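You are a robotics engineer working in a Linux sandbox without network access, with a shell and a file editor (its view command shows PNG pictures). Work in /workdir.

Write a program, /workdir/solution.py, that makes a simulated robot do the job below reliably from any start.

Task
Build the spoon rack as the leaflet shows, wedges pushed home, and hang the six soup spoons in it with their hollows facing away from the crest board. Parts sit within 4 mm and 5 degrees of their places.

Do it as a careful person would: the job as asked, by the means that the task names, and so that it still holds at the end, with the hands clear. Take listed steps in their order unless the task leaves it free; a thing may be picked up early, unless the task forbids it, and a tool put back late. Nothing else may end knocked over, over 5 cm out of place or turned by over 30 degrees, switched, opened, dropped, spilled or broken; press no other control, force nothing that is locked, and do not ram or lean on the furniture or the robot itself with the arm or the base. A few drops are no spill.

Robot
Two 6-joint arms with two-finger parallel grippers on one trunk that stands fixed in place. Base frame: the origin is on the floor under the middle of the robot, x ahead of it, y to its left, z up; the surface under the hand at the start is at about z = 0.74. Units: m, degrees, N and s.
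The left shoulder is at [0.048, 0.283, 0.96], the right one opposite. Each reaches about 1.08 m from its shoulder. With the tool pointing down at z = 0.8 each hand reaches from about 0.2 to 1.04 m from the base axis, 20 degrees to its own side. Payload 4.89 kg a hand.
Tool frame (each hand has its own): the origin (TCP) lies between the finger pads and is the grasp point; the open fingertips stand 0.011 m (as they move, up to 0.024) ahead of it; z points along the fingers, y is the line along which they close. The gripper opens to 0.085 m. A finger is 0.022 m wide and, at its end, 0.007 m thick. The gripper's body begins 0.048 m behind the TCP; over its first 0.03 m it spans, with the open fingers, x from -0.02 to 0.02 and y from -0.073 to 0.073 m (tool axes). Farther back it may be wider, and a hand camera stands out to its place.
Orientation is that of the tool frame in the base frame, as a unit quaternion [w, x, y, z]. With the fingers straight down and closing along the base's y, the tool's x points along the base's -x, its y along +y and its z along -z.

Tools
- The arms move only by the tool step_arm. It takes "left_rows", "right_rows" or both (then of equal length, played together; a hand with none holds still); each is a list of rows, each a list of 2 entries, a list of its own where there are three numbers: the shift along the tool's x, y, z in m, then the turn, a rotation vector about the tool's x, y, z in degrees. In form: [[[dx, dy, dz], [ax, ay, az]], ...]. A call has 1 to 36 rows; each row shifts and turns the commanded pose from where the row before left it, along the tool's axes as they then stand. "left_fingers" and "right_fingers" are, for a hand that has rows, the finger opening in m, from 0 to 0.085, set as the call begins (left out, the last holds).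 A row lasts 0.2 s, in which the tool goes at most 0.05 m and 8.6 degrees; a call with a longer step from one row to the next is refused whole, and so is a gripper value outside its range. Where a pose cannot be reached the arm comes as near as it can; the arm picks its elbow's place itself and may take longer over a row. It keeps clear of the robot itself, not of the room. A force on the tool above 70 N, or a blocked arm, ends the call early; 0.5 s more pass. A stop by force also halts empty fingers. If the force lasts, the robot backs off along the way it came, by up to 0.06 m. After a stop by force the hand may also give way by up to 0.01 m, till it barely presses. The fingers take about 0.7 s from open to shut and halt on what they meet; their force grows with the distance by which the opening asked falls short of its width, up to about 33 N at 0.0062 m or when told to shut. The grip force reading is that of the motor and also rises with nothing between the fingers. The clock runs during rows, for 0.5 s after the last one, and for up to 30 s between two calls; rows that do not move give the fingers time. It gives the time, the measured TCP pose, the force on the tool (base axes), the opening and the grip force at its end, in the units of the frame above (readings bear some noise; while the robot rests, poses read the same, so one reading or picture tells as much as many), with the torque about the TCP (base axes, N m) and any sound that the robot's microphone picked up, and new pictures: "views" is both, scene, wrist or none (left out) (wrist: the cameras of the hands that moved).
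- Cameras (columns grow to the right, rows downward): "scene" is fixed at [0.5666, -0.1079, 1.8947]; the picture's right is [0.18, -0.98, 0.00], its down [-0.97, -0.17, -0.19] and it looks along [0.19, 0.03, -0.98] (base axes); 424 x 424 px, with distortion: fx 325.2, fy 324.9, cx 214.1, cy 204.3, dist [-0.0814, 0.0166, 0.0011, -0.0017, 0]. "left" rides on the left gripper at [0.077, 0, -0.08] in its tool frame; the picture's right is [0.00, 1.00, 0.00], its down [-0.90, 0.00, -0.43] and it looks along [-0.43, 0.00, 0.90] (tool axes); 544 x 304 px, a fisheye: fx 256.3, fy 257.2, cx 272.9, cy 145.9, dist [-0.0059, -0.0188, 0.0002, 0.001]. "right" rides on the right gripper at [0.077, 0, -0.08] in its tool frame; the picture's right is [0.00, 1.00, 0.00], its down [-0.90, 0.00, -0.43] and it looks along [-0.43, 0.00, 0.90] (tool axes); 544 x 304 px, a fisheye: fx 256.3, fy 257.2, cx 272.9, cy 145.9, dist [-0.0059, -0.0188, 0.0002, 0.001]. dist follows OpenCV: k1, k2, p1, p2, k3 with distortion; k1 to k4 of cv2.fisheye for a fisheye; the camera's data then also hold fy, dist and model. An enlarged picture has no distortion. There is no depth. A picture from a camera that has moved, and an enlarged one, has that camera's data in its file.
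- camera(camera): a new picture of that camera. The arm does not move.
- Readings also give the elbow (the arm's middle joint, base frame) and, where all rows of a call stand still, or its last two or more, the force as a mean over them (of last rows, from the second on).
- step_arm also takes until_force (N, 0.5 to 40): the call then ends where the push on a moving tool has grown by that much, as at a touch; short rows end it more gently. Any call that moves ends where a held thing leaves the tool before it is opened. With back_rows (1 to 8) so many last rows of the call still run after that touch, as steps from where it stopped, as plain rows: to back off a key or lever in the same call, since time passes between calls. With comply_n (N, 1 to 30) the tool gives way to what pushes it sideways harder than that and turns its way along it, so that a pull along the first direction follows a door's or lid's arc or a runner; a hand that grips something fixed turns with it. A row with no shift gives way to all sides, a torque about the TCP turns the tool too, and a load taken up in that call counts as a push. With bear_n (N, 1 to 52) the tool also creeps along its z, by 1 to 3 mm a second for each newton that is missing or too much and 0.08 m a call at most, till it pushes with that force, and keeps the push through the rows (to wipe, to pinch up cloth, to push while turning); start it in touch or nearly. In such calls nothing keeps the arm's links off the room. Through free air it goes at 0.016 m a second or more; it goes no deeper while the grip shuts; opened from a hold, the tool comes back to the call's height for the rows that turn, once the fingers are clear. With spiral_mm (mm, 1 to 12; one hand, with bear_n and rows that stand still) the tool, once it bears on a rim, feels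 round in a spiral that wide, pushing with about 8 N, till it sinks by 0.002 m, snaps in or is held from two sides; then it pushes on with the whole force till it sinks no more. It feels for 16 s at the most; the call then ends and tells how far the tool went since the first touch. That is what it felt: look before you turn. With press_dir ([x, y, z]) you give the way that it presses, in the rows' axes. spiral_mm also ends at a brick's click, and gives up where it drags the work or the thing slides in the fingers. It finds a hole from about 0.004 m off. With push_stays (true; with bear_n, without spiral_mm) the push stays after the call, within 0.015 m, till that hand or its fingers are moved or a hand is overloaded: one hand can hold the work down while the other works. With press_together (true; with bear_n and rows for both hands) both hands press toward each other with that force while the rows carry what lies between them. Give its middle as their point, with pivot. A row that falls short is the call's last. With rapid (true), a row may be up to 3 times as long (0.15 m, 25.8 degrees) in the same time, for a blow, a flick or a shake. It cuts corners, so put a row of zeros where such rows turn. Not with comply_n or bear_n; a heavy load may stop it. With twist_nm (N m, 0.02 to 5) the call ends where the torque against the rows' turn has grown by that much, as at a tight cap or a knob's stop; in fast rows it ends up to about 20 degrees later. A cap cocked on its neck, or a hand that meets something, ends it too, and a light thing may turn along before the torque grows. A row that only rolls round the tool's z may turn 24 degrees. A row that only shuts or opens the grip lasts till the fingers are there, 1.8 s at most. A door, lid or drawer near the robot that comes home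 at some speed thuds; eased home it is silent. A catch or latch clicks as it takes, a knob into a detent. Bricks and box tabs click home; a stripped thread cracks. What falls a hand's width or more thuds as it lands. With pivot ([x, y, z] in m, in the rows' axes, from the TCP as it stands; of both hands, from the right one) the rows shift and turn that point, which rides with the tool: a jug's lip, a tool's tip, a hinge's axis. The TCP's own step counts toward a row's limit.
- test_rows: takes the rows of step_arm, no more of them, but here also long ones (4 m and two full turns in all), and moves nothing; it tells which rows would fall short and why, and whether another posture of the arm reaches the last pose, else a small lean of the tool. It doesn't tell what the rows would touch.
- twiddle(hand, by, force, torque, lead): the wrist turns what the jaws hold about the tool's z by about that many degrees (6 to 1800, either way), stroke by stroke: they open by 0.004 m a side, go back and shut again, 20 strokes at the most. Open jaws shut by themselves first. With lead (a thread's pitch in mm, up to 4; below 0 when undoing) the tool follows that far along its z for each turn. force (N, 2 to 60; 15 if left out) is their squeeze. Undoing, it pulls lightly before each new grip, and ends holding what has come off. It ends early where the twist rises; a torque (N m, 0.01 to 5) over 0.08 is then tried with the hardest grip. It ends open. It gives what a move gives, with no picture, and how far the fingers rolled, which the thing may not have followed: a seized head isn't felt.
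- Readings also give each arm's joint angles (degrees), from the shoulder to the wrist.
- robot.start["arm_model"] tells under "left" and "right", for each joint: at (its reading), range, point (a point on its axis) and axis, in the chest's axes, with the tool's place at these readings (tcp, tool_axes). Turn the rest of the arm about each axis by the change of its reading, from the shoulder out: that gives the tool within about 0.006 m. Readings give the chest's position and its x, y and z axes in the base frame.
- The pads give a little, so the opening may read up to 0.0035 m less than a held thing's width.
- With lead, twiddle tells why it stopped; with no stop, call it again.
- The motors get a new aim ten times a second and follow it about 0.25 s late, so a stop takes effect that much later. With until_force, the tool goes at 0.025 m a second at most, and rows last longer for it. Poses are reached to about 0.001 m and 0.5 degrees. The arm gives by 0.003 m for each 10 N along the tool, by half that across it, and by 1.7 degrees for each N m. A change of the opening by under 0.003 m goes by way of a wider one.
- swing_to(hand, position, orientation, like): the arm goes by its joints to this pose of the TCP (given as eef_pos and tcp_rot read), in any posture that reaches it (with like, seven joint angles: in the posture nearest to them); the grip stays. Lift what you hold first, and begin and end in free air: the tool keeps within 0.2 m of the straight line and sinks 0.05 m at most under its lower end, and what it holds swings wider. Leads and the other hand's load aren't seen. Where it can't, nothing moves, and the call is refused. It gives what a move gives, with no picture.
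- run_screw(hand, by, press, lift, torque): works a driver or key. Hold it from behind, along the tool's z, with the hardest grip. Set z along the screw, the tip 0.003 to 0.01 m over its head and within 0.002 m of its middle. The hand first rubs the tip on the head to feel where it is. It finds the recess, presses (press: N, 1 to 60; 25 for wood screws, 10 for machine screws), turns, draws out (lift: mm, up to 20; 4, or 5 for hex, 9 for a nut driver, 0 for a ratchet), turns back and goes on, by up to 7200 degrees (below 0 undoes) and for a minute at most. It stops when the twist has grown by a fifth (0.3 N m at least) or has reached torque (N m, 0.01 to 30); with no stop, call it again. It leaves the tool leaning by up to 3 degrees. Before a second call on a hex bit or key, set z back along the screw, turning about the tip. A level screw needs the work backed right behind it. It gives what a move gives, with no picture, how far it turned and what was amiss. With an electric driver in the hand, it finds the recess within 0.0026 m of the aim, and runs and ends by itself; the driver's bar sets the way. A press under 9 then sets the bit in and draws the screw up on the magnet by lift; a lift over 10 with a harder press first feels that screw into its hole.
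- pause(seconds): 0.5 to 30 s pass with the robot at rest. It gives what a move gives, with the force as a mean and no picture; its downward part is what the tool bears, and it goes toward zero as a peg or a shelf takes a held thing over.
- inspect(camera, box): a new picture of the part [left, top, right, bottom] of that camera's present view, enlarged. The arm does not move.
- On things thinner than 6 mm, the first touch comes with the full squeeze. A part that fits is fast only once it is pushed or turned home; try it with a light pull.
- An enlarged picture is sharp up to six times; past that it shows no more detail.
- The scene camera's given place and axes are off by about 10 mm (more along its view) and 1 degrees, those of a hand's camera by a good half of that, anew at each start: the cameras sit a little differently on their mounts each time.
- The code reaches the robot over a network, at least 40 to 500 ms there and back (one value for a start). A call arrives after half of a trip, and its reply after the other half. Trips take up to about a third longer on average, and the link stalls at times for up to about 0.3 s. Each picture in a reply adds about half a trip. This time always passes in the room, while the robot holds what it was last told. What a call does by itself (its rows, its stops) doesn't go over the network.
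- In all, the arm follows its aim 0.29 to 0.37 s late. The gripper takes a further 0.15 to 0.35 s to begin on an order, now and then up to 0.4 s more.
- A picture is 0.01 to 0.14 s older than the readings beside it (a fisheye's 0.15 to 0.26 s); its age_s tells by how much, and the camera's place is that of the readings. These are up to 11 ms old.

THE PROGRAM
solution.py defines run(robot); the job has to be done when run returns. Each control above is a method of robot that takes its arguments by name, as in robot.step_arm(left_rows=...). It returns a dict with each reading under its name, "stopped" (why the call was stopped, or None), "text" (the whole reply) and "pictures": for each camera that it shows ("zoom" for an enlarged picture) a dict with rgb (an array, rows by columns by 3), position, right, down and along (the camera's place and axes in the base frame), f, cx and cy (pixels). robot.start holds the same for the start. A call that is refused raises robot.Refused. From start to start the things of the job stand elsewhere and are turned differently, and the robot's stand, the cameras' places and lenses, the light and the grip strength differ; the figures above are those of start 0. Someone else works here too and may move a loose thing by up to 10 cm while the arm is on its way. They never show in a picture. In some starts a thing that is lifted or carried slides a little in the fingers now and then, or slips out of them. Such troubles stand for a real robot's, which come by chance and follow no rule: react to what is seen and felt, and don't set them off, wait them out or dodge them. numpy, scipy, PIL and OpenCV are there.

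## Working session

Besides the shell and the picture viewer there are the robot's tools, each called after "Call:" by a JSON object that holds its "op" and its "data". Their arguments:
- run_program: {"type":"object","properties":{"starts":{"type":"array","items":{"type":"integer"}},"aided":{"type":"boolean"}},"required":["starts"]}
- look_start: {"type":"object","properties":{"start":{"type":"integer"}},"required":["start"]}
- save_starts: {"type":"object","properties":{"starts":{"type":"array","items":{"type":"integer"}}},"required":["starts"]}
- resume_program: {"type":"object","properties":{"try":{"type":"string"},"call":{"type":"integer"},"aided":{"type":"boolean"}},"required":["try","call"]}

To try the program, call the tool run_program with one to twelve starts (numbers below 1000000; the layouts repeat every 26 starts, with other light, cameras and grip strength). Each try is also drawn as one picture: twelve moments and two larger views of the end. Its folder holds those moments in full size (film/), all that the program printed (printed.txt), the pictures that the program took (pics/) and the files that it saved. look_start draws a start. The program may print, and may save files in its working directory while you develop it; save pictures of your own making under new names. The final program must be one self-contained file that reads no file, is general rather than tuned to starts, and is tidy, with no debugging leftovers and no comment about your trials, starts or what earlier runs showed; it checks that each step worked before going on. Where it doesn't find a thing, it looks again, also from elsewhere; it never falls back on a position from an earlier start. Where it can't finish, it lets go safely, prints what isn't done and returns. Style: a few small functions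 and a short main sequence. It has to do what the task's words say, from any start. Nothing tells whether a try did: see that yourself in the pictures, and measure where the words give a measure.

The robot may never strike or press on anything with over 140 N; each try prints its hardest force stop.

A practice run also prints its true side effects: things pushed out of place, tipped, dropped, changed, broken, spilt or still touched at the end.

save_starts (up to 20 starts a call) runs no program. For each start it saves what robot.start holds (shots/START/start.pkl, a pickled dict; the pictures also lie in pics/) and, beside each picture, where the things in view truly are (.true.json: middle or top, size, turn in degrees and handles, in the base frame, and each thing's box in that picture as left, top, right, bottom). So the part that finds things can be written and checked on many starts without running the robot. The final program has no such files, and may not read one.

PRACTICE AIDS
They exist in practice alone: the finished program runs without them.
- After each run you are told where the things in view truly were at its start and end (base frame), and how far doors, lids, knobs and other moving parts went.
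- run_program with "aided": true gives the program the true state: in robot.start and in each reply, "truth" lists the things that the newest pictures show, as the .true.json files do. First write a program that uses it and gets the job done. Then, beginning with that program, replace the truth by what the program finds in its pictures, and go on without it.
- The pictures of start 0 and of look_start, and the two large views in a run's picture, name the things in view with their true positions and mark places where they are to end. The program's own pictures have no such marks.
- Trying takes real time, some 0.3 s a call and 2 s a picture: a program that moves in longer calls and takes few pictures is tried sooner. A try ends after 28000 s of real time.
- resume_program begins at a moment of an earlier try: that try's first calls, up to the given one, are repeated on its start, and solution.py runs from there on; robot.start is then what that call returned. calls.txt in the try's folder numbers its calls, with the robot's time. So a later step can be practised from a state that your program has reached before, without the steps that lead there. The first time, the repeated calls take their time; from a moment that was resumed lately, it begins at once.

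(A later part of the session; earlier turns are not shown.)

```bash
cd /workdir; cat src/40_arms.py src/50_hands.py src/55_views.py
```

```text
# ---------------------------------------------------------------- the arms

SHOULDER, UPPER, FORE, OFFSET, WRIST, FLANGE = np.array([60, -420, 960]), 425, 392, 134, 100, 242
LIMITS = np.array([(-165, 165), (-90, 107), (8, 158), (-60, 268), (18, 162), (-172, 172)])
RAISE = np.array([0, 1, 0, 1, 0, 0])


def fingertip(opening):
    """How far the fingertips stand ahead of the tool's origin."""
    return np.sqrt(57 ** 2 - (opening / 2 - 5) ** 2) - 33


def gripper_balls(opening):
    """Balls (x, y, z, radius) in the tool's frame that fill the fingers and their links, then the rest."""
    half, tip, swing = opening / 2, fingertip(opening), opening / 85
    knuckle, elbow = np.array([half + 25, tip - 51]), np.array([55 + 7 * swing, -64 - 23 * swing])
    finger = [(x, half + y, tip, 0) for x in (-11, 11) for y in (0, 7)]
    finger += [(x, half + 3.5, tip - 3.5, 3.5) for x in (-7.5, 0, 7.5)]
    finger += [(x, half + 6.8, tip - z, 6.8) for x in (-5, 5) for z in (12, 21, 30)]
    finger += [(x, half + 9, tip - 44, 9) for x in (-11, 0, 11)] + [(x, *knuckle, 9) for x in (-6, 6)]
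    finger += [(0, *(knuckle + (elbow - knuckle) * t), 14) for t in (0.5, 1)] + [(0, 22, -69, 22)]
    body = [(0, 0, -69, 22), (0, 0, -112, 44), (0, 0, -150, 46), (0, 0, -195, 50), (-42, 0, -94, 20), (-42, 0, -112, 20),
            (81, 0, -99, 25), (56, 0, -112, 16)]
    return np.array(finger + [(x, -y, z, r) for x, y, z, r in finger] + body, float)


def placed(poses, balls):
    """The balls carried by each of the poses."""
    points = balls[..., :3] @ np.swapaxes(poses[..., :3, :3], -1, -2) + poses[..., None, :3, 3]
    return np.concatenate([points, np.broadcast_to(balls[..., 3:], points.shape[:-1] + (1,))], -1)


class Arm:
    """Kinematics of an arm in its usual posture; the left one mirrors the right. All methods take batches."""

    def __init__(self, name):
        self.name, self.mirror = name, np.diag([1, 1 if name == "right" else -1, 1, 1])

    def joints(self, tools):
        """Joint angles for tool poses; out of reach, the elbow's angle is negative."""
        x, _, z, origin = np.moveaxis((self.mirror @ tools @ self.mirror)[..., :3, :], -1, 0)
        wrist = origin - FLANGE * z - SHOULDER
        away = np.maximum(norm(wrist[..., :2], axis=-1), OFFSET)
        pan = np.arctan2(wrist[..., 1], wrist[..., 0]) - np.arcsin(OFFSET / away)
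        ahead = np.stack([np.cos(pan), np.sin(pan), 0 * pan], -1)
        pitch = np.arctan2(-(z * ahead).sum(-1), -z[..., 2])
        link = ahead * np.cos(pitch)[..., None] - Z * np.sin(pitch)[..., None]
        out, up = ((wrist - WRIST * link) * ahead).sum(-1), (wrist - WRIST * link)[..., 2]
        bend = (out ** 2 + up ** 2 - UPPER ** 2 - FORE ** 2) / (2 * UPPER * FORE)
        elbow = np.arccos(np.clip(bend, -1, 1)) - np.maximum(bend - 1, 0)
        lift = np.arctan2(out, up) - np.arctan2(FORE * np.sin(elbow), UPPER + FORE * np.cos(elbow))
        lean = np.arccos(np.clip((z * np.cross(Z, ahead)).sum(-1), -1, 1))
        roll = np.arctan2((x * np.cross(link, z)).sum(-1), -(x * link).sum(-1))
        return np.degrees(np.stack([pan, lift, elbow, lift + elbow - pitch, lean, roll], -1))

    @staticmethod
    def slack(joints):
        """By how many degrees the joints stay within their limits."""
        return np.minimum(joints - LIMITS[:, 0], LIMITS[:, 1] - joints).min(-1)

    def chain(self, joints):
        """The tool poses at these joint angles, and balls that fill the arm."""
        pan, lift, elbow, wrist, lean, roll = np.moveaxis(np.radians(joints), -1, 0)[..., None]
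        ahead, side = X * np.cos(pan) + Y * np.sin(pan), Y * np.cos(pan) - X * np.sin(pan)
        upper, fore, link = (ahead * np.sin(a) + Z * np.cos(a)
                             for a in (lift, lift + elbow, lift + elbow - wrist + np.pi / 2))
        z = np.cross(link, side) * -np.sin(lean) + side * np.cos(lean)
        x = np.cross(link, z) * np.sin(roll) - link * np.cos(roll)
        middle = SHOULDER + UPPER * upper
        end = middle + FORE * fore
        head = end + OFFSET * side + WRIST * link
        tools = np.zeros(x.shape[:-1] + (4, 4)) + np.eye(4)
        tools[..., :3, :] = np.stack([x, np.cross(z, x), z, head + FLANGE * z], -1)
        balls = [(SHOULDER + UPPER * t * upper + 138 * side, 66) for t in (0.3, 0.55, 0.8, 1)] + [(middle + 20 * side, 62)]
        balls += [(middle + FORE * t * fore + 7 * side, 46) for t in (0.15, 0.3, 0.45, 0.6, 0.75, 0.88)]
        balls += [(end + s * side, 46) for s in (-15, 22, 60, 98)] + [(head - s * link, 46) for s in (0, 40, 80, 120)]
        balls += [(head + s * z, 46) for s in (-26, 22)]
        balls = np.stack([np.concatenate([point, 0 * pan + radius], -1) for point, radius in balls], -2)
        return self.mirror @ tools @ self.mirror, balls @ self.mirror
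BACK = 40


class Hand(Arm):
    """An arm with its gripper and camera. aim is the pose last commanded, tool the one last read.

    load is the thing it holds, grasp the grip used for it, and hold the load's pose in the tool's frame.
    """

    def __init__(self, robot, room, name):
        super().__init__(name)
        self.robot, self.room, self.load, self.grasp, self.hold = robot, room, None, None, None
        self.lens = Lens(robot.start["pictures"][name])
        self.read(robot.start)
        self.aim, self.halt = self.tool, ""
        self.wait_at(self.tool)

    def wait_at(self, rest):
        """Makes this the pose in which the hand waits while the other works; idle fills the arm there."""
        balls = self.balls(self.joints(rest), gripper_balls(85))
        self.rest, self.idle = rest, balls[balls[:, 3] > 20]

    def read(self, reply):
        self.reply, self.tool = reply, pose(*np.array(reply[self.name + "_eef_pos"]) * 1000)
        self.tool[:3, :3] = Rotation.from_quat(np.roll(reply[self.name + "_tcp_rot"], -1)).as_matrix()
        self.width, self.force = reply[self.name + "_grip_width"] * 1000, np.array(reply[self.name + "_force"])
        if self.load:
            self.load.pose = self.tool @ self.hold

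    def bulk(self, opening=0):
        """Balls in the tool's frame that fill the gripper, opened at least this far, and its load."""
        own = gripper_balls(max(opening, self.width))
        return np.r_[own, placed(self.hold, self.load.shape.balls)] if self.load else own

    def balls(self, joints, bulk):
        tools, links = self.chain(joints)
        return np.concatenate([links, placed(tools, bulk)], -2)

    def clearance(self, joints, bulk, things=None):
        """The least gap to the room, with these things in it, for each posture; -100 for one that is impossible."""
        able, things = self.slack(joints) > -4, things or self.room.without(self.load)
        gaps, bulk = np.full(able.shape, -100.0), np.broadcast_to(bulk, able.shape + bulk.shape[-2:])
        for first in range(0, able.sum(), 400):
            batch = tuple(index[first:first + 400] for index in np.nonzero(able))
            gaps[batch] = self.room.clearance(self.balls(joints[batch], bulk[batch]), self, things)
        return gaps

    def follow(self, poses, opening=None, **options):
        """Commands these poses one after the other; tells whether the arm stopped on the way."""
        if opening is not None:
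            options[self.name + "_fingers"] = float(np.clip(opening, 0, 85)) / 1000
        for first in range(0, len(poses), 36):
            path = np.array([self.aim, *poses[first:first + 36]])
            steps = [numbers(step) for step in inv(path[:-1]) @ path[1:]]
            rows = [[(step[:3] / 1000).tolist(), step[3:].tolist()] for step in steps]
            self.read(self.robot.step_arm(**{self.name + "_rows": rows}, **options))
            self.aim = path[-1]
            self.halt = self.reply["stopped"] or ("out of reach" if "out of reach" in self.reply["text"] else "")
            if self.halt:
                passed = [path[0]] + [p for a, b in zip(path, path[1:]) for p in between(a, b, 0.5, 0.5)]
                self.aim = min(passed, key=lambda p: np.dot(apart(p, self.tool), (1, 3)))
            if "now the measured one" in self.halt or "out of reach" in self.halt:
                self.aim = self.tool
            if self.load and (self.width < 3 or "left the" in self.halt):
                lost, self.load = self.load, None
                raise Trouble(f"the {lost.shape.name} slipped out of the {self.name} hand")
            if self.halt:
                return True
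        return False

    def shift(self, vector, step=15, **options):
        """A straight move from the commanded pose; tells whether it was stopped."""
        return self.follow(between(self.aim, shifted(self.aim, vector), step), **options)

    def settle(self, goal, within=0.8):
        """Moves straight to a near goal, and corrects the aim till the tool reads as being there."""
        for share in (1, 0.7, 0.6, 0.6, 0.6, 0.6):
            error = numbers(inv(self.tool) @ goal)
            if norm(error[:3]) < within and norm(error[3:]) < within / 2:
                return
            if self.follow(between(self.aim, self.aim @ pose(*error * share), 10, 4)):
                raise Trouble(f"the {self.name} hand met something: {self.halt}")

    def grip(self, opening):
        self.follow([self.aim], opening)

    def release(self, opening):
        """Lets go and draws back along the fingers."""
        self.load = None
        self.grip(opening)
        self.shift(-BACK * self.aim[:3, 2], 10)

    def waypoints(self, ends):
        """Postures through which a way between two tool poses may lead: theirs, and more above and around them."""
        own, random = self.joints(ends), np.random.default_rng(0)
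        backed = [self.joints(tools) for tools in (ends @ pose(z=-50), shifted(ends, 50 * Z), shifted(ends, 120 * Z))]
        spread = random.uniform(0.2, 1.3, (200, 1))
        drawn = own[0] + (own[1] - own[0]) * random.choice((0, 0.5, 1), (200, 1))
        drawn += spread * (random.normal(size=(200, 6)) * (12, 12, 20, 25, 20, 30) - 20 * RAISE)
        return np.concatenate([own, *backed, *(own - angle * RAISE for angle in (5, 12, 22, 36)), drawn])

    def route(self, goal, opening=0):
        """Tool poses along the shortest free way to the goal, or None; it may be narrow only near its ends."""
        bulk, ends = self.bulk(opening), np.array([self.aim, goal])
        tight = self.clearance(self.joints(ends), bulk)

        def free(joints):
            far = np.stack([remoteness(self.chain(joints)[0], end) for end in ends], 1)
            return self.clearance(joints, bulk) >= np.minimum((tight - 2 + 0.2 * np.maximum(far - 40, 0)).min(1), 26)

        nodes = self.waypoints(ends)
        nodes, legs = nodes[free(nodes)], {}
        lengths = spatial.distance.cdist(nodes, nodes) + 8
        for _ in range(400 if tight[1] > 5 else 0):
            distances, onward = csgraph.dijkstra(lengths, indices=1, return_predecessors=True)
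            way = [0]
            while way[-1] != 1 and np.isfinite(distances[0]):
                way.append(onward[way[-1]])
            for a, b in set(zip(way, way[1:])) - set(legs):
                legs[a, b] = np.linspace(nodes[a], nodes[b], int(max(abs(nodes[b] - nodes[a]) / (1, 1, 1, 2, 2, 4))) + 2)
                if not (free(legs[a, b][::6]).all() and free(legs[a, b]).all()):
                    lengths[a, b] = lengths[b, a] = np.inf
            if np.isfinite(lengths[way[:-1], way[1:]]).all():
                return self.paced(np.concatenate([legs[leg] for leg in zip(way, way[1:])]), bulk) if way[1:] else None
        return None

    def paced(self, joints, bulk):
        """Tool poses along these postures, one for each row, closer together where the way is narrow."""
        tools = self.chain(joints)[0]
        steps = remoteness(tools[1:], tools[:-1])
        gone = np.r_[0, np.cumsum(steps)]
        pace = np.min(np.clip(0.7 * self.clearance(joints, bulk), 7, 46) + 0.3 * abs(gone - gone[:, None]), 1)
        turns = remoteness(tools[1:], tools[:-1], 0) / 16
        time = np.r_[0, np.cumsum(np.maximum(turns, steps / pace[1:]) + 1e-6)]
        times = np.linspace(0, time[-1], int(time[-1]) + 2)[1:]
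        return list(self.chain(np.stack([np.interp(times, time, angles) for angles in joints.T], 1))[0])

    def go(self, goal, opening=None, poses=None):
        """Moves to the goal through free air, with the other arm out of the way."""
        poses = poses or self.route(goal, opening or 0)
        if not poses:
            raise Trouble(f"no free way for the {self.name} arm")
        for other in self.room.hands:
            if other is not self and not other.resting():
                other.go(other.rest)
        poses = [p for a, b in zip([self.aim] + poses, poses) for p in between(a, b, 49, 8.4)]
        if self.follow(poses, opening):
            raise Trouble(f"the {self.name} arm was stopped: {self.halt}")
        self.aim = self.aim @ pose(*numbers(inv(self.aim) @ self.tool) / 2)

    def resting(self):
        return max(apart(self.aim, self.rest)) < 8

    def withdraw(self):
        """Chooses a place to wait at that is well clear of the wall, and goes there."""
        postures = np.array([(pan, -12, 105, 95, 90, 0.0) for pan in (0, 15, 30, 45, 60)])
        rest = self.chain(postures[np.argmax(np.minimum(self.clearance(postures, self.bulk()), 50))])[0]
        self.go(rest)
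        self.wait_at(rest)

    def look(self):
        """A picture from the hand's camera at rest."""
        self.follow([self.aim], views="wrist")
        return self.view(self.reply["pictures"][self.name])

    def view(self, picture):
        view = View(picture, self.lens, self.tool[:3, 3], gripper_balls(self.width)[:-4])
        self.tool = view.tool
        if self.load:
            self.load.pose = self.tool @ self.hold
        return view


class Room:
    """The bench, whose frame lies at its front right corner with x to the back, and all that stands on it.

    length is how far to the left the work reaches, wall how far to the right of the bench the arms may go. Of the
    things, rack lists the foot and what is built on it, and stock the stand and what is still in it.
    """

    def __init__(self, robot):
        self.things, self.rack, self.stock, self.layers = [], [], [], []
        self.hands = [Hand(robot, self, name) for name in ("left", "right")]
        self.bench, self.length, self.wall = pose(z=BENCH), 1400, -30

    def without(self, *things):
        return [thing for thing in self.things if thing not in things]

    def clearance(self, balls, hand, things):
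        """For each set of balls the least gap to the bench, the wall at its right, the things and the other arm."""
        points, radii = balls[..., :3].reshape(-1, 3), balls[..., 3].ravel()
        local = carry(inv(self.bench), points)
        gaps = np.minimum(local[:, 2], local[:, 1] + self.wall)
        for field, height in self.layers:
            near = local[:, 2] - radii < height + 60
            gaps[near] = np.minimum(gaps[near], extruded(field(local[near]), local[near, 2] - height))
        low = np.flatnonzero(local[:, 2] - radii < 330)
        for thing, far in zip(things, spatial.distance.cdist([thing.centre for thing in things] + [X], points[low])):
            near = low[far - radii[low] < thing.shape.radius + 40]
            if len(near):
                gaps[near] = np.minimum(gaps[near], thing.distance(points[near]))
        idle, = (other.idle for other in self.hands if other is not hand)
        near = np.all((points > idle[:, :3].min(0) - 220) & (points < idle[:, :3].max(0) + 220), 1)
        gaps[near] = np.minimum(gaps[near], (spatial.distance.cdist(points[near], idle[:, :3]) - idle[:, 3]).min(1) - 45)
        return (gaps - radii).reshape(balls.shape[:-1]).min(-1)
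# ---------------------------------------------------------------- where to look from

def vantages(hand, target, distance, taken, wanted):
    """Free tool poses, with costs, whose camera faces the target and differs by wanted degrees from those taken."""
    ways = [Z] + [heading(a) * np.cos(up) + Z * np.sin(up) for up in np.radians((72, 56, 40)) for a in range(0, 360, 30)]
    cameras = np.array([frame(target + way * distance, heading(roll + 7), -way)
                        for way in ways for roll in range(0, 360, 30)])
    tools = cameras @ inv(MOUNT)
    joints = hand.joints(tools)
    costs = norm((joints - hand.joints(hand.aim)) * (2, 1, 0.5, 0.7, 1, 0.5), axis=1) / 8 + 25 * (1 + cameras[:, 2, 2])
    for view in taken:
        sideways = np.degrees(np.arccos(np.clip(cameras[:, :3, 2] @ unit(target - view.eye), -1, 1)))
        turned = np.degrees(Rotation.from_matrix(view.tool[:3, :3].T @ tools[:, :3, :3]).magnitude())
        costs += np.maximum(wanted - np.minimum(sideways, 45) - np.maximum(turned - 45, 0) * (wanted > 45), 0)
    for thing in hand.room.things:
        if thing is not hand.load and thing.distance(target) > 15:
            costs += 60 * np.repeat(thing.hides(target[None].repeat(len(ways), 0), cameras[::12, :3, 3]), 12)
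    free = (hand.clearance(joints, hand.bulk()) > 18) & (hand.slack(joints) > 5)
    return [(cost, hand, tool) for cost, tool in zip(costs[free], tools[free])]


def look_at(hands, target, distance, taken=(), wanted=45):
    """A view of the target from about this distance, with the handiest of the hands."""
    for farther in (1, 1.4, 1.9):
        options = [option for hand in hands for option in vantages(hand, target, distance * farther, taken, wanted)]
        for _, hand, tool in sorted(options, key=lambda option: option[0])[:3]:
            poses = hand.route(tool)
            if poses:
                hand.go(tool, poses=poses)
                return hand.look()
    raise Trouble("no place to look from")
```

```bash
cd /workdir; cat src/60_plans.py
```

```text
# ---------------------------------------------------------------- how to hold a part and where to put it

class Grip:
    """A way to hold a part: the fingers come from above and close along the part's axis "across" at a spot.

    With lying, the spot lies under the part and the fingertips stay just above it. Twisted fingers turn the part as
    they shut, so that the tool's pose in the part's frame goes from pose to hold. A rough grip only moves a part aside.
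    """

    def __init__(self, spot, across, width, spare, lean, sign, twist, lying, rough, cost):
        along, (cosine, sine, _) = np.cross(across, Z), heading(lean)
        z = along * sine - Z * cosine
        tip = along * 13 * sine * abs(sine) + Z * (1 + 11 * abs(sine)) if lying else 13 * z
        self.hold = frame(spot + tip - z * fingertip(width), sign * across, z)
        self.pose = pose(*spot, rz=twist) @ pose(*-np.array(spot)) @ self.hold
        self.width, self.rough = width, rough
        self.opening = min(width / heading(twist)[0] + 24 * abs(np.tan(np.radians(twist))) + spare, 85)
        self.cost = cost + (lean / 57) ** 2 + (twist / 25) ** 2 + rough


def grips(spots, across, width, spare, leans, twists=(0,), lying=True, rough=False, far=np.inf):
    """All grips at these spots; a spot costs more the farther it is from the first, 1 at the distance far."""
    return [Grip(spot, across, width, spare, lean, sign, twist, lying, rough, (norm(np.subtract(spot, spots[0])) / far) ** 2)
            for spot, lean, sign, twist in itertools.product(spots, leans, (1, -1), twists)]


def rough_grips(*widths):
    """Rough grips across a part that lies along x, given as pairs of x and the width there."""
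    return [grip for x, width in widths
            for grip in grips([(x, 0, -6)], Y, width, 12, range(-60, 61, 12), (0, -25, 25, -50, 50), rough=True)]


class Grips:
    """Those of some grips that clear the part itself, with their numbers as arrays."""

    def __init__(self, shape, candidates):
        self.each = []
        for grip in candidates:
            balls = placed(grip.pose, gripper_balls(grip.opening))
            if (Thing(shape, pose()).distance(balls[:, :3]) - balls[:, 3]).min() > (0.5 if shape is FOOT else 3):
                self.each.append(grip)
        self.poses, self.holds, self.costs, self.rough = (np.array([getattr(grip, name) for grip in self.each])
                                                          for name in ("pose", "hold", "cost", "rough"))
        self.bulks = np.array([gripper_balls(grip.opening) for grip in self.each])


LEANS = range(-70, 71, 10)
GRIPS = {shape: Grips(shape, candidates) for shape, candidates in (
    (FOOT, grips([(x, 0, -7) for x in (-115.15, 115.15)], X, 19.7, 4.8, (-16, -8, 0, 8, 16))),
    (SIDE, grips([(0, 14.5, 132), (0, -2, 124), (0, -34, 76)], X, 10, 24, LEANS, lying=False, far=90)),
    (SHELF, grips([(x, 0, -6) for x in (0, -22, 22, -45, 45, -70, 70)], Y, 44, 14, LEANS, far=60)),
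    (CREST, grips([(x, 0, 70 - abs(x) / 8) for x in (0, -20, 20, -40, 40, -60, 60, -80, 80)], Y, 8, 24, LEANS,
                  lying=False, far=60)),
    (WEDGE, grips([(-20, 0, -5)], Y, 13, 16, range(0, 51, 10)) + rough_grips((-12, 13), (12, 10))
     + grips([(0, 0, -6)], X, 48, 14, range(-60, 61, 12), (0, -20, 20), rough=True)),
    (LONG_SPOON, grips([(46, 0, -6)], Y, 25, 16, range(-10, 41, 10)) + rough_grips((44, 25), (90, 15), (130, 16))),
    (SHORT_SPOON, grips([(38, 0, -6)], Y, 23, 16, range(-10, 41, 10)) + rough_grips((34, 24), (60, 17), (88, 15))))}


class Seat:
    """A place in the rack: the part's pose when it is let go, the direction it comes from, and how deep it goes in.

    The part is pushed till it meets this force, and aimed that much beyond its pose.
    """

    def __init__(self, name, shape, where, out, depth, force=10, beyond=5):
        self.name, self.shape, self.pose, self.out, self.depth = name, shape, where, out, depth
        self.force, self.beyond, self.stage = force, beyond, out * (depth + 28) + Z * 12 * (shape is WEDGE)


def hanging(x, y, z):
    return frame((x, y, z), X, -Y)


SEATS = ([Seat("a side", SIDE, pose(x), Z, 20) for x in (SPAN, -SPAN)]
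         + [Seat("the lower shelf", SHELF, pose(0, LOW_Y, 94), Z, 35),
            Seat("the upper shelf", SHELF, pose(0, HIGH_Y, 144), Z, 35)]
         + [Seat("a wedge", WEDGE, pose(end * (SPAN + 6), y, z, rz=90 + 90 * end), end * X, 23, 3, 0)
            for y, z in ((LOW_Y, 106), (HIGH_Y, 156)) for end in (1, -1)]
         + [Seat("the crest board", CREST, pose(0, CREST_Y, 150), Z, 40)]
         + [Seat("a long spoon", LONG_SPOON, hanging(x, HIGH_Y, 150 + 66), Z, 81, 3, 0) for x in (0, 55, -55)]
         + [Seat("a short spoon", SHORT_SPOON, hanging(x, LOW_Y, 100 + 57), Z, 46, 3, 0) for x in (0, 55, -55)])


def strains(room, things, shape, tools, lift, wanted=True):
    """How hard it is to come to these tool poses (by place and grip) and to lift a part off there.

    The costs are given by place, hand and grip, and are infinite for what is impossible or not wanted.
    """
    costs = np.full((len(tools), 2, tools.shape[1]), np.inf)
    for index, hand in enumerate(room.hands):
        place, grip = np.nonzero(np.broadcast_to(wanted, costs.shape)[:, index] & hand.lens.calibrated)
        tool = tools[place, grip]
        joints = hand.joints(np.stack([tool, shifted(tool, 4 * Z), tool @ pose(z=-BACK), shifted(tool, lift)], 1))
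        slack = hand.slack(joints).min(-1)
        place, grip, joints, slack = (array[slack > 0] for array in (place, grip, joints, slack))
        gaps = hand.clearance(joints, GRIPS[shape].bulks[grip, None], things)
        cost = (np.maximum(20 - slack, 0) / 10) ** 2 + np.maximum((0, 5, 15, 15) - gaps, 0) @ (0, 0.5, 0.1, 0.1)
        costs[place, index, grip] = np.where((gaps > (0.2, 0.2, 6, 6)).all(1), cost, np.inf)
    return costs


def footing(thing):
    """The pose by which a thing is gripped: a spoon that lies awry is gripped as if it were level."""
    where = levelled(thing.pose) if thing.awry else thing.pose
    lowest = carry(where, thing.shape.balls[:, :3])[:, 2].min()
    return shifted(where, Z * np.clip(BENCH - lowest, 0, 3))


def taking(room, things, thing):
    """The cost of taking a thing up from among these things, by hand and grip."""
    known, others = GRIPS[thing.shape], [other for other in things if other is not thing]
    held = np.array([[hand.load is thing and grip is hand.grasp for grip in known.each] for hand in room.hands])
    if held.any():
        return np.where(held, 0, np.inf)
    return known.costs + strains(room, others, thing.shape, (footing(thing) @ known.poses)[None], thing.lift)[0]


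def seating(room, things, seat, site, wanted=True):
    """The cost of putting a part in its seat with the foot at this site, by the part's turn, hand and grip."""
    known = GRIPS[seat.shape]
    tools = np.array([site @ seat.pose @ turn @ known.holds for turn in seat.shape.turns])
    return strains(room, things, seat.shape, tools, site[:3, :3] @ seat.stage, wanted & ~known.rough)


def floor_plan(room, things, clutter=True):
    """The distance on the bench to these things, and to the clutter and the edges of the working area."""
    taken = room.layers[-1][0].values < 0
    taken[:-CORNER[1] // CELL] = taken[:, :-CORNER[0] // CELL] = taken[-1] = taken[:, -1] = True
    taken = np.uint8(taken & clutter)
    for thing in things:
        outline = (carry(inv(room.bench) @ thing.pose, thing.shape.balls[:, :3])[:, :2] - CORNER) / CELL
        cv2.fillConvexPoly(taken, cv2.convexHull(np.int32(np.rint(outline))), 1)
    return Field(taken > 0, CORNER, CELL)


def floor_gaps(room, plan, shape, places):
    """The least distance in a floor plan for a part at each of these places."""
    local, points = inv(room.bench) @ places, [*shape.balls[::2, :3], shape.centre]
    return functools.reduce(np.minimum, (plan(local[..., :2, :3] @ point + local[..., :2, 3]) for point in points))


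def free_spots(room, things, shape):
    """Poses at which a part can lie on the bench, and a cost for each that has little room around it."""
    draws = np.random.default_rng(0).uniform((30, 60, 0), (420, room.length, 360), (6000, 3))
    spots = np.array([room.bench @ pose(x, y, shape.thick / 2, rz=angle) for x, y, angle in draws])
    gaps = floor_gaps(room, floor_plan(room, things), shape, spots)
    return spots[gaps > 18][:700], np.maximum(36 - gaps[gaps > 18][:700], 0) / 8


class Move:
    """A thing, the hand and the grip for it, and where it is to go: into a seat with a turn, or else to a spot."""

    def __init__(self, room, thing, costs, targets, seat=None):
        target, hand, grip = np.unravel_index(costs.argmin(), costs.shape)
        self.cost, self.thing, self.seat, self.target = costs.min(), thing, seat, targets[target]
        self.hand, self.grip = room.hands[hand], GRIPS[thing.shape].each[grip]


def direct_move(room, thing, seat):
    take = taking(room, room.things, thing) + (np.inf if thing.awry else 0)
    put = seating(room, room.without(thing), seat, room.rack[0].pose, np.isfinite(take))
    return Move(room, thing, take + put, thing.shape.turns, seat)


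def relay_move(room, thing, seat, things):
    """A move to a free spot among these things from which the part can best go on to the seat."""
    known, others = GRIPS[thing.shape], [other for other in things if other is not thing]
    take, (spots, cramped) = taking(room, room.things, thing), free_spots(room, things, thing.shape)
    onward = known.costs + seating(room, others, seat, things[0].pose).min(0)
    handy = [np.isfinite(costs) & (costs <= np.sort(costs)[:, 11:12]) for costs in (take, onward)]
    first = take + strains(room, others, thing.shape, spots[:, None] @ known.holds, LIFT, handy[0])
    second = onward + strains(room, others, thing.shape, spots[:, None] @ known.poses, LIFT, handy[1])
    astray = 20 + norm(spots[:, :3, 3] - carry(things[0].pose, -200 * Y), axis=1) / 50
    return Move(room, thing, first + (2 + cramped + np.minimum(second.min((1, 2)), astray))[:, None, None], spots)


def best_move(room, seat, parts):
    """The easiest move that brings one of the parts into the seat or nearer to it."""
    later = room.things + [Thing(seat.shape, room.rack[0].pose @ seat.pose)]
    now = {thing: min(taking(room, room.things, thing).min(), 20) for thing in parts}
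    urgency = {thing: min(taking(room, later, thing).min(), 20) - now[thing] for thing in parts}
    moves = [direct_move(room, thing, seat) for thing in parts]
    if min(move.cost for move in moves) > 4 and seat.shape in LOOSE:
        thing = min(parts, key=now.get)
        moves.append(relay_move(room, thing, seat, room.things))
        moves[-1].cost += 3 * thing.relays
    move = min(moves, key=lambda move: move.cost - urgency[move.thing])
    if np.isinf(move.cost):
        raise Trouble(f"no grip brings {seat.name} to its place")
    return move


def facing(room, where):
    """The foot's pose, end for end if need be, such that the rack will face the front of the bench."""
    return max((where @ turn for turn in FOOT.turns), key=lambda site: site[:3, 1] @ room.bench[:3, 0])


def built(site, count=len(SEATS)):
    """The foot at a site and so many parts in their seats."""
    return [Thing(FOOT, site)] + [Thing(seat.shape, site @ seat.pose) for seat in SEATS[:count]]


def site_cost(room, site, takes):
    """How hard it is to build the rack at this site; takes gives the cost of taking up the sides and the crest."""
    around, total = [thing for thing in room.things if thing.shape in (STAND, LEAFLET, CREST)], 0
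    for index, seat in sorted(enumerate(SEATS), key=lambda entry: entry[1].shape is not CREST):
        take = takes.get(seat.shape, GRIPS[seat.shape].costs)
        total += (take + seating(room, built(site, index) + around, seat, site, take < take.min() + 5)).min() ** 2
        if np.isinf(total):
            return total
    shelves = [thing for thing in room.things if thing.shape is SHELF]
    return total + sum(min(taking(room, built(site, 2) + around, shelf).min(), 10) ** 2 for shelf in shelves)


class Drags:
    """The cheapest ways to drag the foot over the bench, on a grid of shifts and turns round its present pose."""

    def __init__(self, room):
        self.room, foot = room, room.rack[0]
        steps = np.meshgrid(np.arange(-168, 90, 8), np.arange(-200, 201, 10), np.arange(-124, 125, 4), indexing="ij")
        self.places = np.zeros(steps[0].shape + (4, 4)) + [pose(rz=angle) @ foot.pose for angle in steps[2][0, 0]]
        self.places[..., :3, 3] = foot.pose[:3, 3] + np.stack(steps[:2], -1) @ room.bench[:3, :2].T
        start, small = (steps[0] == 0) & (steps[1] == 0) & (steps[2] == 0), small_things(room)
        gaps = floor_gaps(room, floor_plan(room, room.without(foot, *small)), FOOT, self.places)
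        free = gaps >= min(gaps[start][0], 6)
        reached = np.zeros_like(free)
        for hand, grip in itertools.product(room.hands, GRIPS[FOOT].poses):
            reached[free & ~reached] = hand.slack(hand.joints(self.places[free & ~reached] @ grip)) > 4
        free &= reached
        tolls = np.where(free, 1 + np.maximum(16 - gaps, 0) / 4, np.inf)
        tolls[free] += 5 * (floor_gaps(room, floor_plan(room, small, False), FOOT, self.places[free]) < 8)
        self.costs, self.roomy = np.where(start, 0, np.inf), gaps > 9
        for _ in range(70):
            self.costs = np.minimum(self.costs, ndimage.minimum_filter(self.costs, 3) + tolls)

    def sites(self):
        """Cells with the foot pulled as near as it will come, at various turns and places along the bench."""
        cells = np.argwhere(np.isfinite(self.costs) & self.roomy)
        local = inv(self.room.bench) @ self.places[tuple(cells.T)]
        turns = np.degrees(np.arcsin(local[:, 0, 0] * np.sign(local[:, 1, 0])))
        order = np.argsort(local[:, 0, 3] + 0.3 * self.costs[tuple(cells.T)])
        groups = np.rint(np.c_[turns / 10, local[:, 1, 3] / 30])[order]
        first = np.unique(groups, axis=0, return_index=True)[1]
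        return [tuple(cell) for cell in cells[order[np.sort(first[abs(groups[first, 0]) < 5])]][:40]]

    def way(self, cell):
        """The foot's poses from the present one to that of a cell."""
        cells, costs = [np.array(cell)], np.pad(self.costs, 1, constant_values=np.inf)
        steps = np.array(sorted(itertools.product((-1, 0, 1), repeat=3), key=norm))
        while self.costs[tuple(cells[-1])] > 0:
            cells.append(cells[-1] + steps[np.argmin(costs[tuple((cells[-1] + 1 + steps).T)])])
        return self.places[tuple(np.array(cells[::-1]).T)]


def small_things(room):
    return [thing for thing in room.things if thing.shape.radius < 100 and not thing.seat]


def way_to_site(room):
    """The foot's poses on the way to a site where all seats can be reached; just one if it lies well."""
    takes = {shape: np.max([taking(room, room.things, thing) for thing in room.things if thing.shape is shape], 0)
             for shape in (SIDE, CREST)}
    present = site_cost(room, facing(room, room.rack[0].pose), takes)
    if present > 12:
        drags = Drags(room)
        costs = {cell: site_cost(room, facing(room, drags.places[cell]), takes) + drags.costs[cell] / 10
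                 for cell in drags.sites()}
        cell = min(costs, key=costs.get, default=None)
        if cell and costs[cell] + 4 < present:
            return drags.way(cell)
    return room.rack[0].pose[None]
```

```bash
cd /workdir; cat src/70_survey.py src/80_tasks.py src/90_main.py
```

```text
# ---------------------------------------------------------------- finding things

CELL, CORNER = 2, np.array([-40, -40])
LEVEL = (7, 7, 0.01, 0.01, 0.01, 2.5)
# For each shape: its outline's height over the bench, how far a first guess may be off, and the merit that it needs.
GUESSES = {FOOT: (22, UNCALIBRATED, 1.3), STAND: (27, LEVEL, 1.05), LEAFLET_HEM: (1, LEVEL, 0.9),
           SHELF: (22, (4, 4, 6, 2, 3, 2), 0.9), WEDGE: (12, (4, 4, 1, 1, 1, 5), 1.25),
           LONG_SPOON: (22, (4, 4, 6, 10, 5, 3), 1.1), SHORT_SPOON: (22, (4, 4, 6, 10, 6, 4), 1.1),
           **dict.fromkeys(RESTS, (14, LEVEL, 0.8))}
LOOSE = {SHELF: 2, LONG_SPOON: 3, SHORT_SPOON: 3, **dict.fromkeys(RESTS, 1), WEDGE: 4}


def find_bench(views, within):
    """The bench's frame, from the green area that the views show within this distance."""
    points = lattice((-200, -1500), (1900, 1700), 5, BENCH)
    green = np.zeros(points.shape[:2], bool)
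    for view in views:
        near = norm(points - view.eye, axis=-1) < within
        green |= (sample(view.usable * view.likeness("bench"), view.pixels(points)) > 0.6) & near
    green = ndimage.binary_opening(green, np.ones((4, 4)))
    if green.sum() < 4000:
        raise Trouble("the bench is not in view")
    labels = ndimage.label(ndimage.binary_dilation(green, iterations=20))[0] * green
    spots = points[labels == np.argmax(np.bincount(labels[green]))]
    hull = spots[spatial.ConvexHull(spots[:, :2]).vertices]
    turn = pose(rz=min(np.arange(-90, 90, 0.5), key=lambda angle: np.ptp(hull @ heading(angle))))
    return turn @ pose(*carry(inv(turn), hull).min(0))


def blanket(height, beyond=0):
    """A layer that covers the bench from this far to the left of its right edge."""
    return Field(np.pad(np.ones((160, 70), bool), 1), (-10, beyond - 10), 10), height


def overview(room, offset=0):
    """Views of the bench from high above."""
    spots = zip(itertools.cycle((150 + offset, 400 - offset)), range(150, 1051, 150))
    return [look_at(room.hands, carry(room.bench, (x, y, 0)), 430) for x, y in spots]


def bench_points(room, level):
    return carry(room.bench, lattice(CORNER, (700, room.length), CELL, level))


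def variants(thing):
    """Poses that are easily mistaken for the thing's."""
    if thing.shape in (WEDGE, STAND, LEAFLET):
        return [thing.pose, thing.pose @ pose(rz=180)]
    if thing.shape.bowl:
        return [levelled(thing.pose) @ pose(rx=roll) for roll in (0, 28, -28)]
    return [thing.pose]


def best_fit(room, things, views, starts, spread):
    """Fits things that lie together from each of several poses for the first of them; keeps the best fit."""
    parts, fits = [inv(things[0].pose) @ thing.pose for thing in things], []
    for start in starts:
        for thing, part in zip(things, parts):
            thing.pose = start @ part
        fits.append(Fit(things, views, spread, room.things))
    best = max(fits, key=lambda fit: fit.support)
    best.place(best.state)
    return best


def nearest(views, thing, count):
    return sorted(views, key=lambda view: norm(view.eye - thing.centre))[:count]


def runs_on(image, x, y, angle):
    """From 0 to 1, how far a strip of walnut seems to run on past an end of a wedge that lies so in a plan view."""
    ends = ((x, y) + np.outer([-36, -31, 31, 36], heading(angle)[:2])) / CELL
    return abs(sample(image, ends.reshape(2, 2, 2))).mean(1).max()


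def guesses(room, shape, views):
    """Poses at which the views may show a thing of this shape that is not yet known, each with a score up to 1."""
    level = GUESSES[shape][0]
    image = plan_view(views, shape.material, bench_points(room, level), room.things)[0]
    if shape is STAND:
        green = plan_view(views, "bench", bench_points(room, 0), room.things)[1]
        image = np.where(green < 0, -1, np.sqrt((1 - green) * np.maximum(image, 0)))
    found = [(score - 0.4 * (runs_on(image, x, y, angle) if shape is WEDGE else 0),
              room.bench @ pose(*CORNER + (x, y), level - shape.thick / 2, rz=angle) @ pose(*-shape.centre))
             for score, x, y, angle in matches(shape, image, CELL)]
    return sorted(found, key=lambda guess: -guess[0])


def overlaps(room, thing):
    """Whether the thing would lie where a known one does."""
    spine = carry(thing.pose, (thing.shape.balls[:, :3] + thing.shape.centre) / 2)
    return any((other.distance(spine) < 2).mean() > 0.15 for other in room.things)


def discover(room, shape, views, count):
    """Adds up to count things of this shape to the room, with what goes with them; returns those added."""
    found, added = [], []
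    for score, where in guesses(room, shape, views)[:count + 4] if count > 0 else []:
        things = [Thing(part, where @ offset) for part, offset in GROUPS.get(shape, [(shape, pose())])]
        starts = [where] if shape.bowl else variants(things[0])
        fit = best_fit(room, things, nearest(views, things[0], 1 if shape is FOOT else 3), starts, GUESSES[shape][1])
        found.append((score + fit.support, things))
    for merit, things in sorted(found, key=lambda entry: -entry[0]):
        if merit > GUESSES[shape][2] and count and (shape in RESTS or not overlaps(room, things[0])):
            room.things, added, count = room.things + things, added + things, count - 1
    return added


def insist(room, shape, views):
    """Finds the one thing of this shape, with more views if need be."""
    for offset in (120, 250, None):
        things = discover(room, shape, views, 1)
        if things or offset is None:
            break
        views += overview(room, offset)
    if not things:
        raise Trouble(f"the {shape.name} was not found")
    return things


def working_length(room, views):
    """How far from the bench's right edge the first large thing to the left of the stand lies."""
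    green = plan_view(views, "bench", bench_points(room, 0), room.things)[1]
    solid = ndimage.binary_opening((green[:, 30:280] >= 0) & (green[:, 30:280] < 0.3), np.ones((12, 30)))
    places = CORNER[1] + CELL * np.flatnonzero(solid.any(1))
    return min(places[places > carry(inv(room.bench), room.stock[0].centre)[1] + 130], default=room.length) - 5


def take_stock(room, views):
    """Finds the parts that lie about, and the rests and other clutter under and between them."""
    held = [hand.load for hand in room.hands]
    room.things = [thing for thing in room.things if thing.seat or thing in held or thing.shape not in LOOSE]
    for shape, count in LOOSE.items():
        discover(room, shape, views, count - sum(thing.shape is shape for thing in room.things))
    points, small = bench_points(room, 12), [thing for thing in room.things if thing.shape.radius < 100]
    walnut = plan_view(views, "walnut", points, [thing for thing in room.things if thing not in small])[0]
    clutter = ndimage.binary_opening(abs(walnut) > 0.5, np.ones((3, 3)))
    for thing in small + room.rack + room.stock:
        clutter &= thing.distance(points) > 7
    room.layers = [blanket(130, room.length), (Field(clutter, CORNER, CELL), 11)]


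def explore(robot):
    """Finds the bench and all that is on it, and calibrates the hand cameras on the way."""
    room, pictures = Room(robot), robot.start["pictures"]
    views = [View(pictures["scene"], Lens(pictures["scene"]))] + [hand.view(pictures[hand.name]) for hand in room.hands]
    room.bench, room.layers = find_bench(views, 3000), [blanket(265)]
    for hand in room.hands:
        hand.withdraw()
    views = overview(room)
    room.rack = insist(room, FOOT, views)
    calibrate(views, room.rack[0])
    room.bench = find_bench(views, 800)
    room.stock = insist(room, STAND, views)
    insist(room, LEAFLET_HEM, views)
    room.length = working_length(room, views)
    room.layers, close = [blanket(130, room.length), blanket(45)], []
    for hand in room.hands:
        if len(vantages(hand, room.rack[0].centre, 250, [], 0)) > 5:
            for _ in range(5):
                close.append(look_at([hand], room.rack[0].centre, 250, [v for v in close if v.lens is hand.lens], 75))
    calibrate(views + close, room.rack[0])
    room.bench, room.wall = find_bench(views, 800), 30
    Fit(room.stock, nearest(views + close, room.stock[0], 5), LEVEL, room.things)
    take_stock(room, views)
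    return room
# ---------------------------------------------------------------- handling a part

PECKS = [(0, 0), (2, 0), (-2, 0), (0, 1.5), (0, -1.5), (4, 0), (-4, 0), (6, 0), (-6, 0)]


def fit_loose(room, thing, views, starts, spread):
    """Fits a loose part; one that seems to lie on the bare bench is laid quite flat on it."""
    fit = best_fit(room, [thing], views, starts, spread)
    if tilt(thing.pose) < 8 and thing.centre[2] < BENCH + thing.shape.thick / 2 + 2.5:
        fit = best_fit(room, [thing], views, [flat(thing.pose, thing.shape.thick / 2)], np.array(LEVEL) / 4)
    thing.awry = thing.shape.bowl > 0 and apart(thing.pose, levelled(thing.pose))[1] > 12
    return fit


def locate(room, thing, hand):
    """Looks at a thing from two sides and corrects its pose; returns the views."""
    views, known = [], thing.pose
    for _ in range(2):
        views.append(look_at([hand], thing.centre, 130 + thing.shape.radius, views))
    if thing in room.stock or thing in room.rack:
        group = room.stock if thing in room.stock else room.rack
        fit = Fit(group, views, LEVEL, room.things)
        if thing is not room.rack[0]:
            Fit([thing], views, (0.5, 0.5, 0.3, 0.3, 0.3, 0.3), room.things)
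    else:
        fit = fit_loose(room, thing, views, variants(thing), GUESSES[thing.shape][1])
    if fit.support < (0.42 if thing.shape.bowl else 0.5):
        thing.pose = known
        raise Trouble(f"the {thing.shape.name} is not where it was")
    return views


def grasp(room, move, views):
    """Shuts the fingers on a thing, after a last look from close by."""
    hand, thing, grip = move.hand, move.thing, move.grip
    hand.go(footing(thing) @ grip.pose @ pose(z=-BACK), grip.opening)
    view = hand.look()
    last = Fit([Thing(thing.shape, thing.pose)], [view], (1, 1, 1, 0.7, 0.7, 0.7), room.without(thing))
    if last.seen > 10 and last.support < 0.3:
        raise Trouble(f"the {thing.shape.name} has been moved")
    if thing in room.rack:
        Fit([thing], views + [view], np.array(LEVEL) / 6, room.things)
    elif thing not in room.stock:
        fit_loose(room, thing, views + [view], [thing.pose], [1.5] * 6)
    goal = footing(thing) @ grip.pose
    hand.settle(goal @ pose(z=-14), 0.5 if thing.shape is FOOT else 1)
    if not hand.shift(goal[:3, 2] * 14, 3, until_force=5):
        hand.settle(goal, 1)
    miss = numbers(inv(goal) @ hand.tool)
    if miss[2] > -3.5:
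        hand.grip(0)
    if miss[2] <= -3.5 or not -5 < hand.width - grip.width < (9 if grip.rough else 4):
        hand.release(grip.opening)
        raise Trouble(f"the fingers did not get hold of the {thing.shape.name}")
    hand.load, hand.grasp, hand.hold = thing, grip, inv(grip.hold @ pose(miss[0], 0, miss[2], ry=miss[4]))


def take(room, plan, move):
    """Takes a thing up as planned; plan gives the move anew once the thing has been looked at."""
    if move.hand.load is not move.thing:
        views = locate(room, move.thing, move.hand)
        move = plan(move.thing)
        grasp(room, move, views)
        move.hand.shift(move.thing.lift, 6)
        room.stock = [thing for thing in room.stock if thing is not move.thing]
        move.thing.lift, move.thing.awry = LIFT, move.thing.awry or move.grip.rough
    return move


def put_down(move):
    """Lays the load on the bench at the move's spot."""
    hand, thing = move.hand, move.thing
    goal = move.target @ inv(hand.hold)
    hand.go(shifted(goal, LIFT))
    hand.shift(-12 * Z)
    hand.shift(Z * (goal[2, 3] - hand.tool[2, 3] - 2), 2, until_force=3)
    hand.release(move.grip.width + 22)
    thing.pose, thing.awry, thing.relays = move.target, False, thing.relays + 1


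def check_hold(room, hand, view):
    """Corrects the load's pose in the hand from a view of it."""
    thing = hand.load
    fit = Fit([thing], [view], (2, 0.4, 2, 1.5, 2.5, 1.5), room.things, hand.tool)
    if thing.shape in LOOSE and fit.support > 0.5:
        hand.hold = inv(hand.tool) @ thing.pose
    thing.pose = hand.tool @ hand.hold


def check_rack(room, views, spread):
    """Corrects the rack's pose from views of it."""
    boards = [thing for thing in room.rack if thing.shape.radius > 100]
    fit = Fit(boards, views, np.array(LEVEL) * spread / LEVEL[0], room.things)
    if fit.seen > 30 and fit.support < 0.33:
        fit.place(np.zeros(6))
        raise Trouble("the rack is not where it was")
    for thing in room.rack:
        thing.pose = thing.pose if thing in boards else fit.motion @ thing.pose


def seated_tool(room, move, hold, shift):
    """The tool's pose with the move's part, so held, at this shift from its seat."""
    return room.rack[0].pose @ pose(*shift) @ move.seat.pose @ move.target @ inv(hold)


def insert(room, move):
    """Brings the load into its seat, feeling for the opening if it does not go in at once, and lets go."""
    hand, thing, seat = move.hand, move.thing, move.seat
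    hand.go(seated_tool(room, move, hand.hold, seat.stage))
    view = hand.look()
    check_hold(room, hand, view)
    check_rack(room, [view], 1.5)
    goal, axes, level = seated_tool(room, move, hand.hold, 0 * Z), room.rack[0].pose[:3, :3], seat.shape is WEDGE
    out, across = axes @ seat.out, goal[:3, 1]
    for slide, side in PECKS:
        offset = out * (seat.depth + 5) + (3 * Z if level else np.cross(across, out) * slide) + across * side
        hand.settle(shifted(goal, offset))
        if level:
            hand.shift(-6 * Z, 0.5, until_force=1.5)
        hand.shift(-out * (seat.depth + 5 + seat.beyond), 2, until_force=seat.force)
        if (hand.tool - goal)[:3, 3] @ out < 8:
            break
    else:
        hand.settle(shifted(goal, axes @ seat.stage), 3)
        thing.awry = seat.shape in LOOSE
        raise Trouble(f"{seat.name} did not go in")
    hand.load, thing.pose, thing.seat = None, room.rack[0].pose @ seat.pose @ move.target, seat
    room.rack.append(thing)
    if level:
        hand.grip(move.grip.width + 10)
        drive_home(room, move)
    else:
        hand.release(move.grip.width + 10)


def drive_home(room, move):
    """Pushes on a wedge's head with the shut fingers till it is tight."""
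    hand, out = move.hand, room.rack[0].pose[:3, :3] @ move.seat.out
    hand.settle(seated_tool(room, move, inv(move.grip.hold), 27 * move.seat.out + 1.5 * Z), 1)
    hand.grip(0)
    hand.shift(-28 * out, 1, until_force=4)
    hand.shift(12 * out, 4)
    hand.shift(-BACK * hand.aim[:3, 2], 10)
    move.thing.pose = move.thing.pose @ pose(x=7)


def verify(room, move):
    hand, thing = move.hand, move.thing
    if thing.shape.bowl:
        thing.pose = thing.pose @ pose(x=11 if thing.shape is LONG_SPOON else 19)
    views = [hand.look()]
    views.append(look_at([hand], thing.centre, 230, views))
    check_rack(room, views, 3)
    spread = (3, 3, 4, 5, 3, 3) if thing.shape.bowl else (4, 1, 1, 1, 1, 2) if thing.shape is WEDGE else (2, 2, 2, 1, 1, 1)
    Fit([Thing(thing.shape, thing.pose)], views, spread, room.without(thing), room.rack[0].pose @ pose(*carry(inv(room.rack[0].pose), thing.centre)))


def fill(room, seat):
    """Brings a part into a seat, by way of free spots on the bench if need be."""
    if any(thing.seat is seat for thing in room.rack):
        return
    for _ in range(4):
        parts = [hand.load for hand in room.hands if hand.load]
        parts = parts or [thing for thing in room.things if thing.shape is seat.shape and not thing.seat]
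        if not parts:
            raise Trouble(f"{seat.name} was not found")
        move = take(room, lambda thing: best_move(room, seat, [thing]), best_move(room, seat, parts))
        if move.seat:
            insert(room, move)
            return verify(room, move)
        put_down(move)
    raise Trouble(f"{seat.name} could not be brought within reach")


def move_aside(room, thing, things):
    """Lays a small part down at a spot that is free among these things, if it can be got there."""
    seat = next(seat for seat in SEATS if seat.shape is thing.shape)

    def plan(_):
        move = relay_move(room, thing, seat, things)
        if np.isinf(move.cost):
            raise Trouble(f"the {thing.shape.name} cannot be moved aside")
        return move

    move = relay_move(room, thing, seat, things)
    if np.isfinite(move.cost):
        put_down(take(room, plan, move))


def drag(room, way):
    """Drags the foot along as much of the way as one grip on the strip beside a slot allows."""
    foot, known = room.rack[0], GRIPS[FOOT]
    costs = np.maximum.accumulate(strains(room, room.without(foot), FOOT, way[:, None] @ known.poses, LIFT)) + known.costs
    count = np.isfinite(costs).any((1, 2)).sum()
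    if count < 2:
        raise Trouble("the foot cannot be dragged")
    move = Move(room, foot, costs[count - 1:count], way[count - 1:])
    grasp(room, move, locate(room, foot, move.hand))
    tools = [move.hand.aim, *way[1:count] @ inv(move.hand.hold) @ inv(move.hand.tool) @ move.hand.aim]
    move.hand.follow([tool for a, b in zip(tools, tools[1:]) for tool in between(a, b, 7, 2.5)])
    move.hand.release(move.grip.opening)
    locate(room, foot, move.hand)


def place_foot(room):
    """Gets the foot to where all seats can be reached, with no small part in its way or shut in by the rack."""
    for _ in range(4):
        room.rack[0].pose = facing(room, room.rack[0].pose)
        way = way_to_site(room)
        things = built(facing(room, way[-1])) + [Thing(FOOT, where) for where in way] + room.without(room.rack[0])
        swept = floor_plan(room, things[len(SEATS) + 1:][:len(way)], False)
        for thing in sorted(small_things(room), key=lambda thing: all(hand.load is not thing for hand in room.hands)):
            blocking = len(way) > 1 and floor_gaps(room, swept, thing.shape, thing.pose) < 8
            shut_in = taking(room, things, thing).min() > 3 + taking(room, room.things, thing).min()
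            if blocking or shut_in or any(hand.load is thing for hand in room.hands):
                move_aside(room, thing, things)
        if len(way) == 1:
            break
        drag(room, way)
    room.rack[0].pose = facing(room, room.rack[0].pose)


def review(room):
    """Looks the whole bench over again and finds the rack, the stand and the loose parts anew."""
    views = overview(room)
    for group in (room.rack, room.stock):
        starts = [group[0].pose]
        if Fit(group, nearest(views, group[0], 4), LEVEL, room.things).support < 0.45:
            room.things = room.without(*group)
            starts += [where @ turn for _, where in guesses(room, group[0].shape, views)[:3] for turn in FOOT.turns]
            room.things += group
            best_fit(room, group, nearest(views, group[0], 4), starts, LEVEL)
    take_stock(room, views)


def persist(room, step, *arguments):
    """Does a step; after trouble, looks the bench over and tries again."""
    for attempt in range(5):
        try:
            if attempt:
                review(room)
            return step(room, *arguments)
        except Trouble as trouble:
            print("trouble:", trouble)
    raise Trouble("giving up")
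def run(robot):
    room = explore(robot)
    persist(room, place_foot)
    for index, seat in enumerate(SEATS):
        if seat.shape is WEDGE and SEATS[index - 1].shape is not WEDGE:
            review(room)
        persist(room, fill, seat)
    for hand in room.hands:
        hand.go(hand.rest)
```

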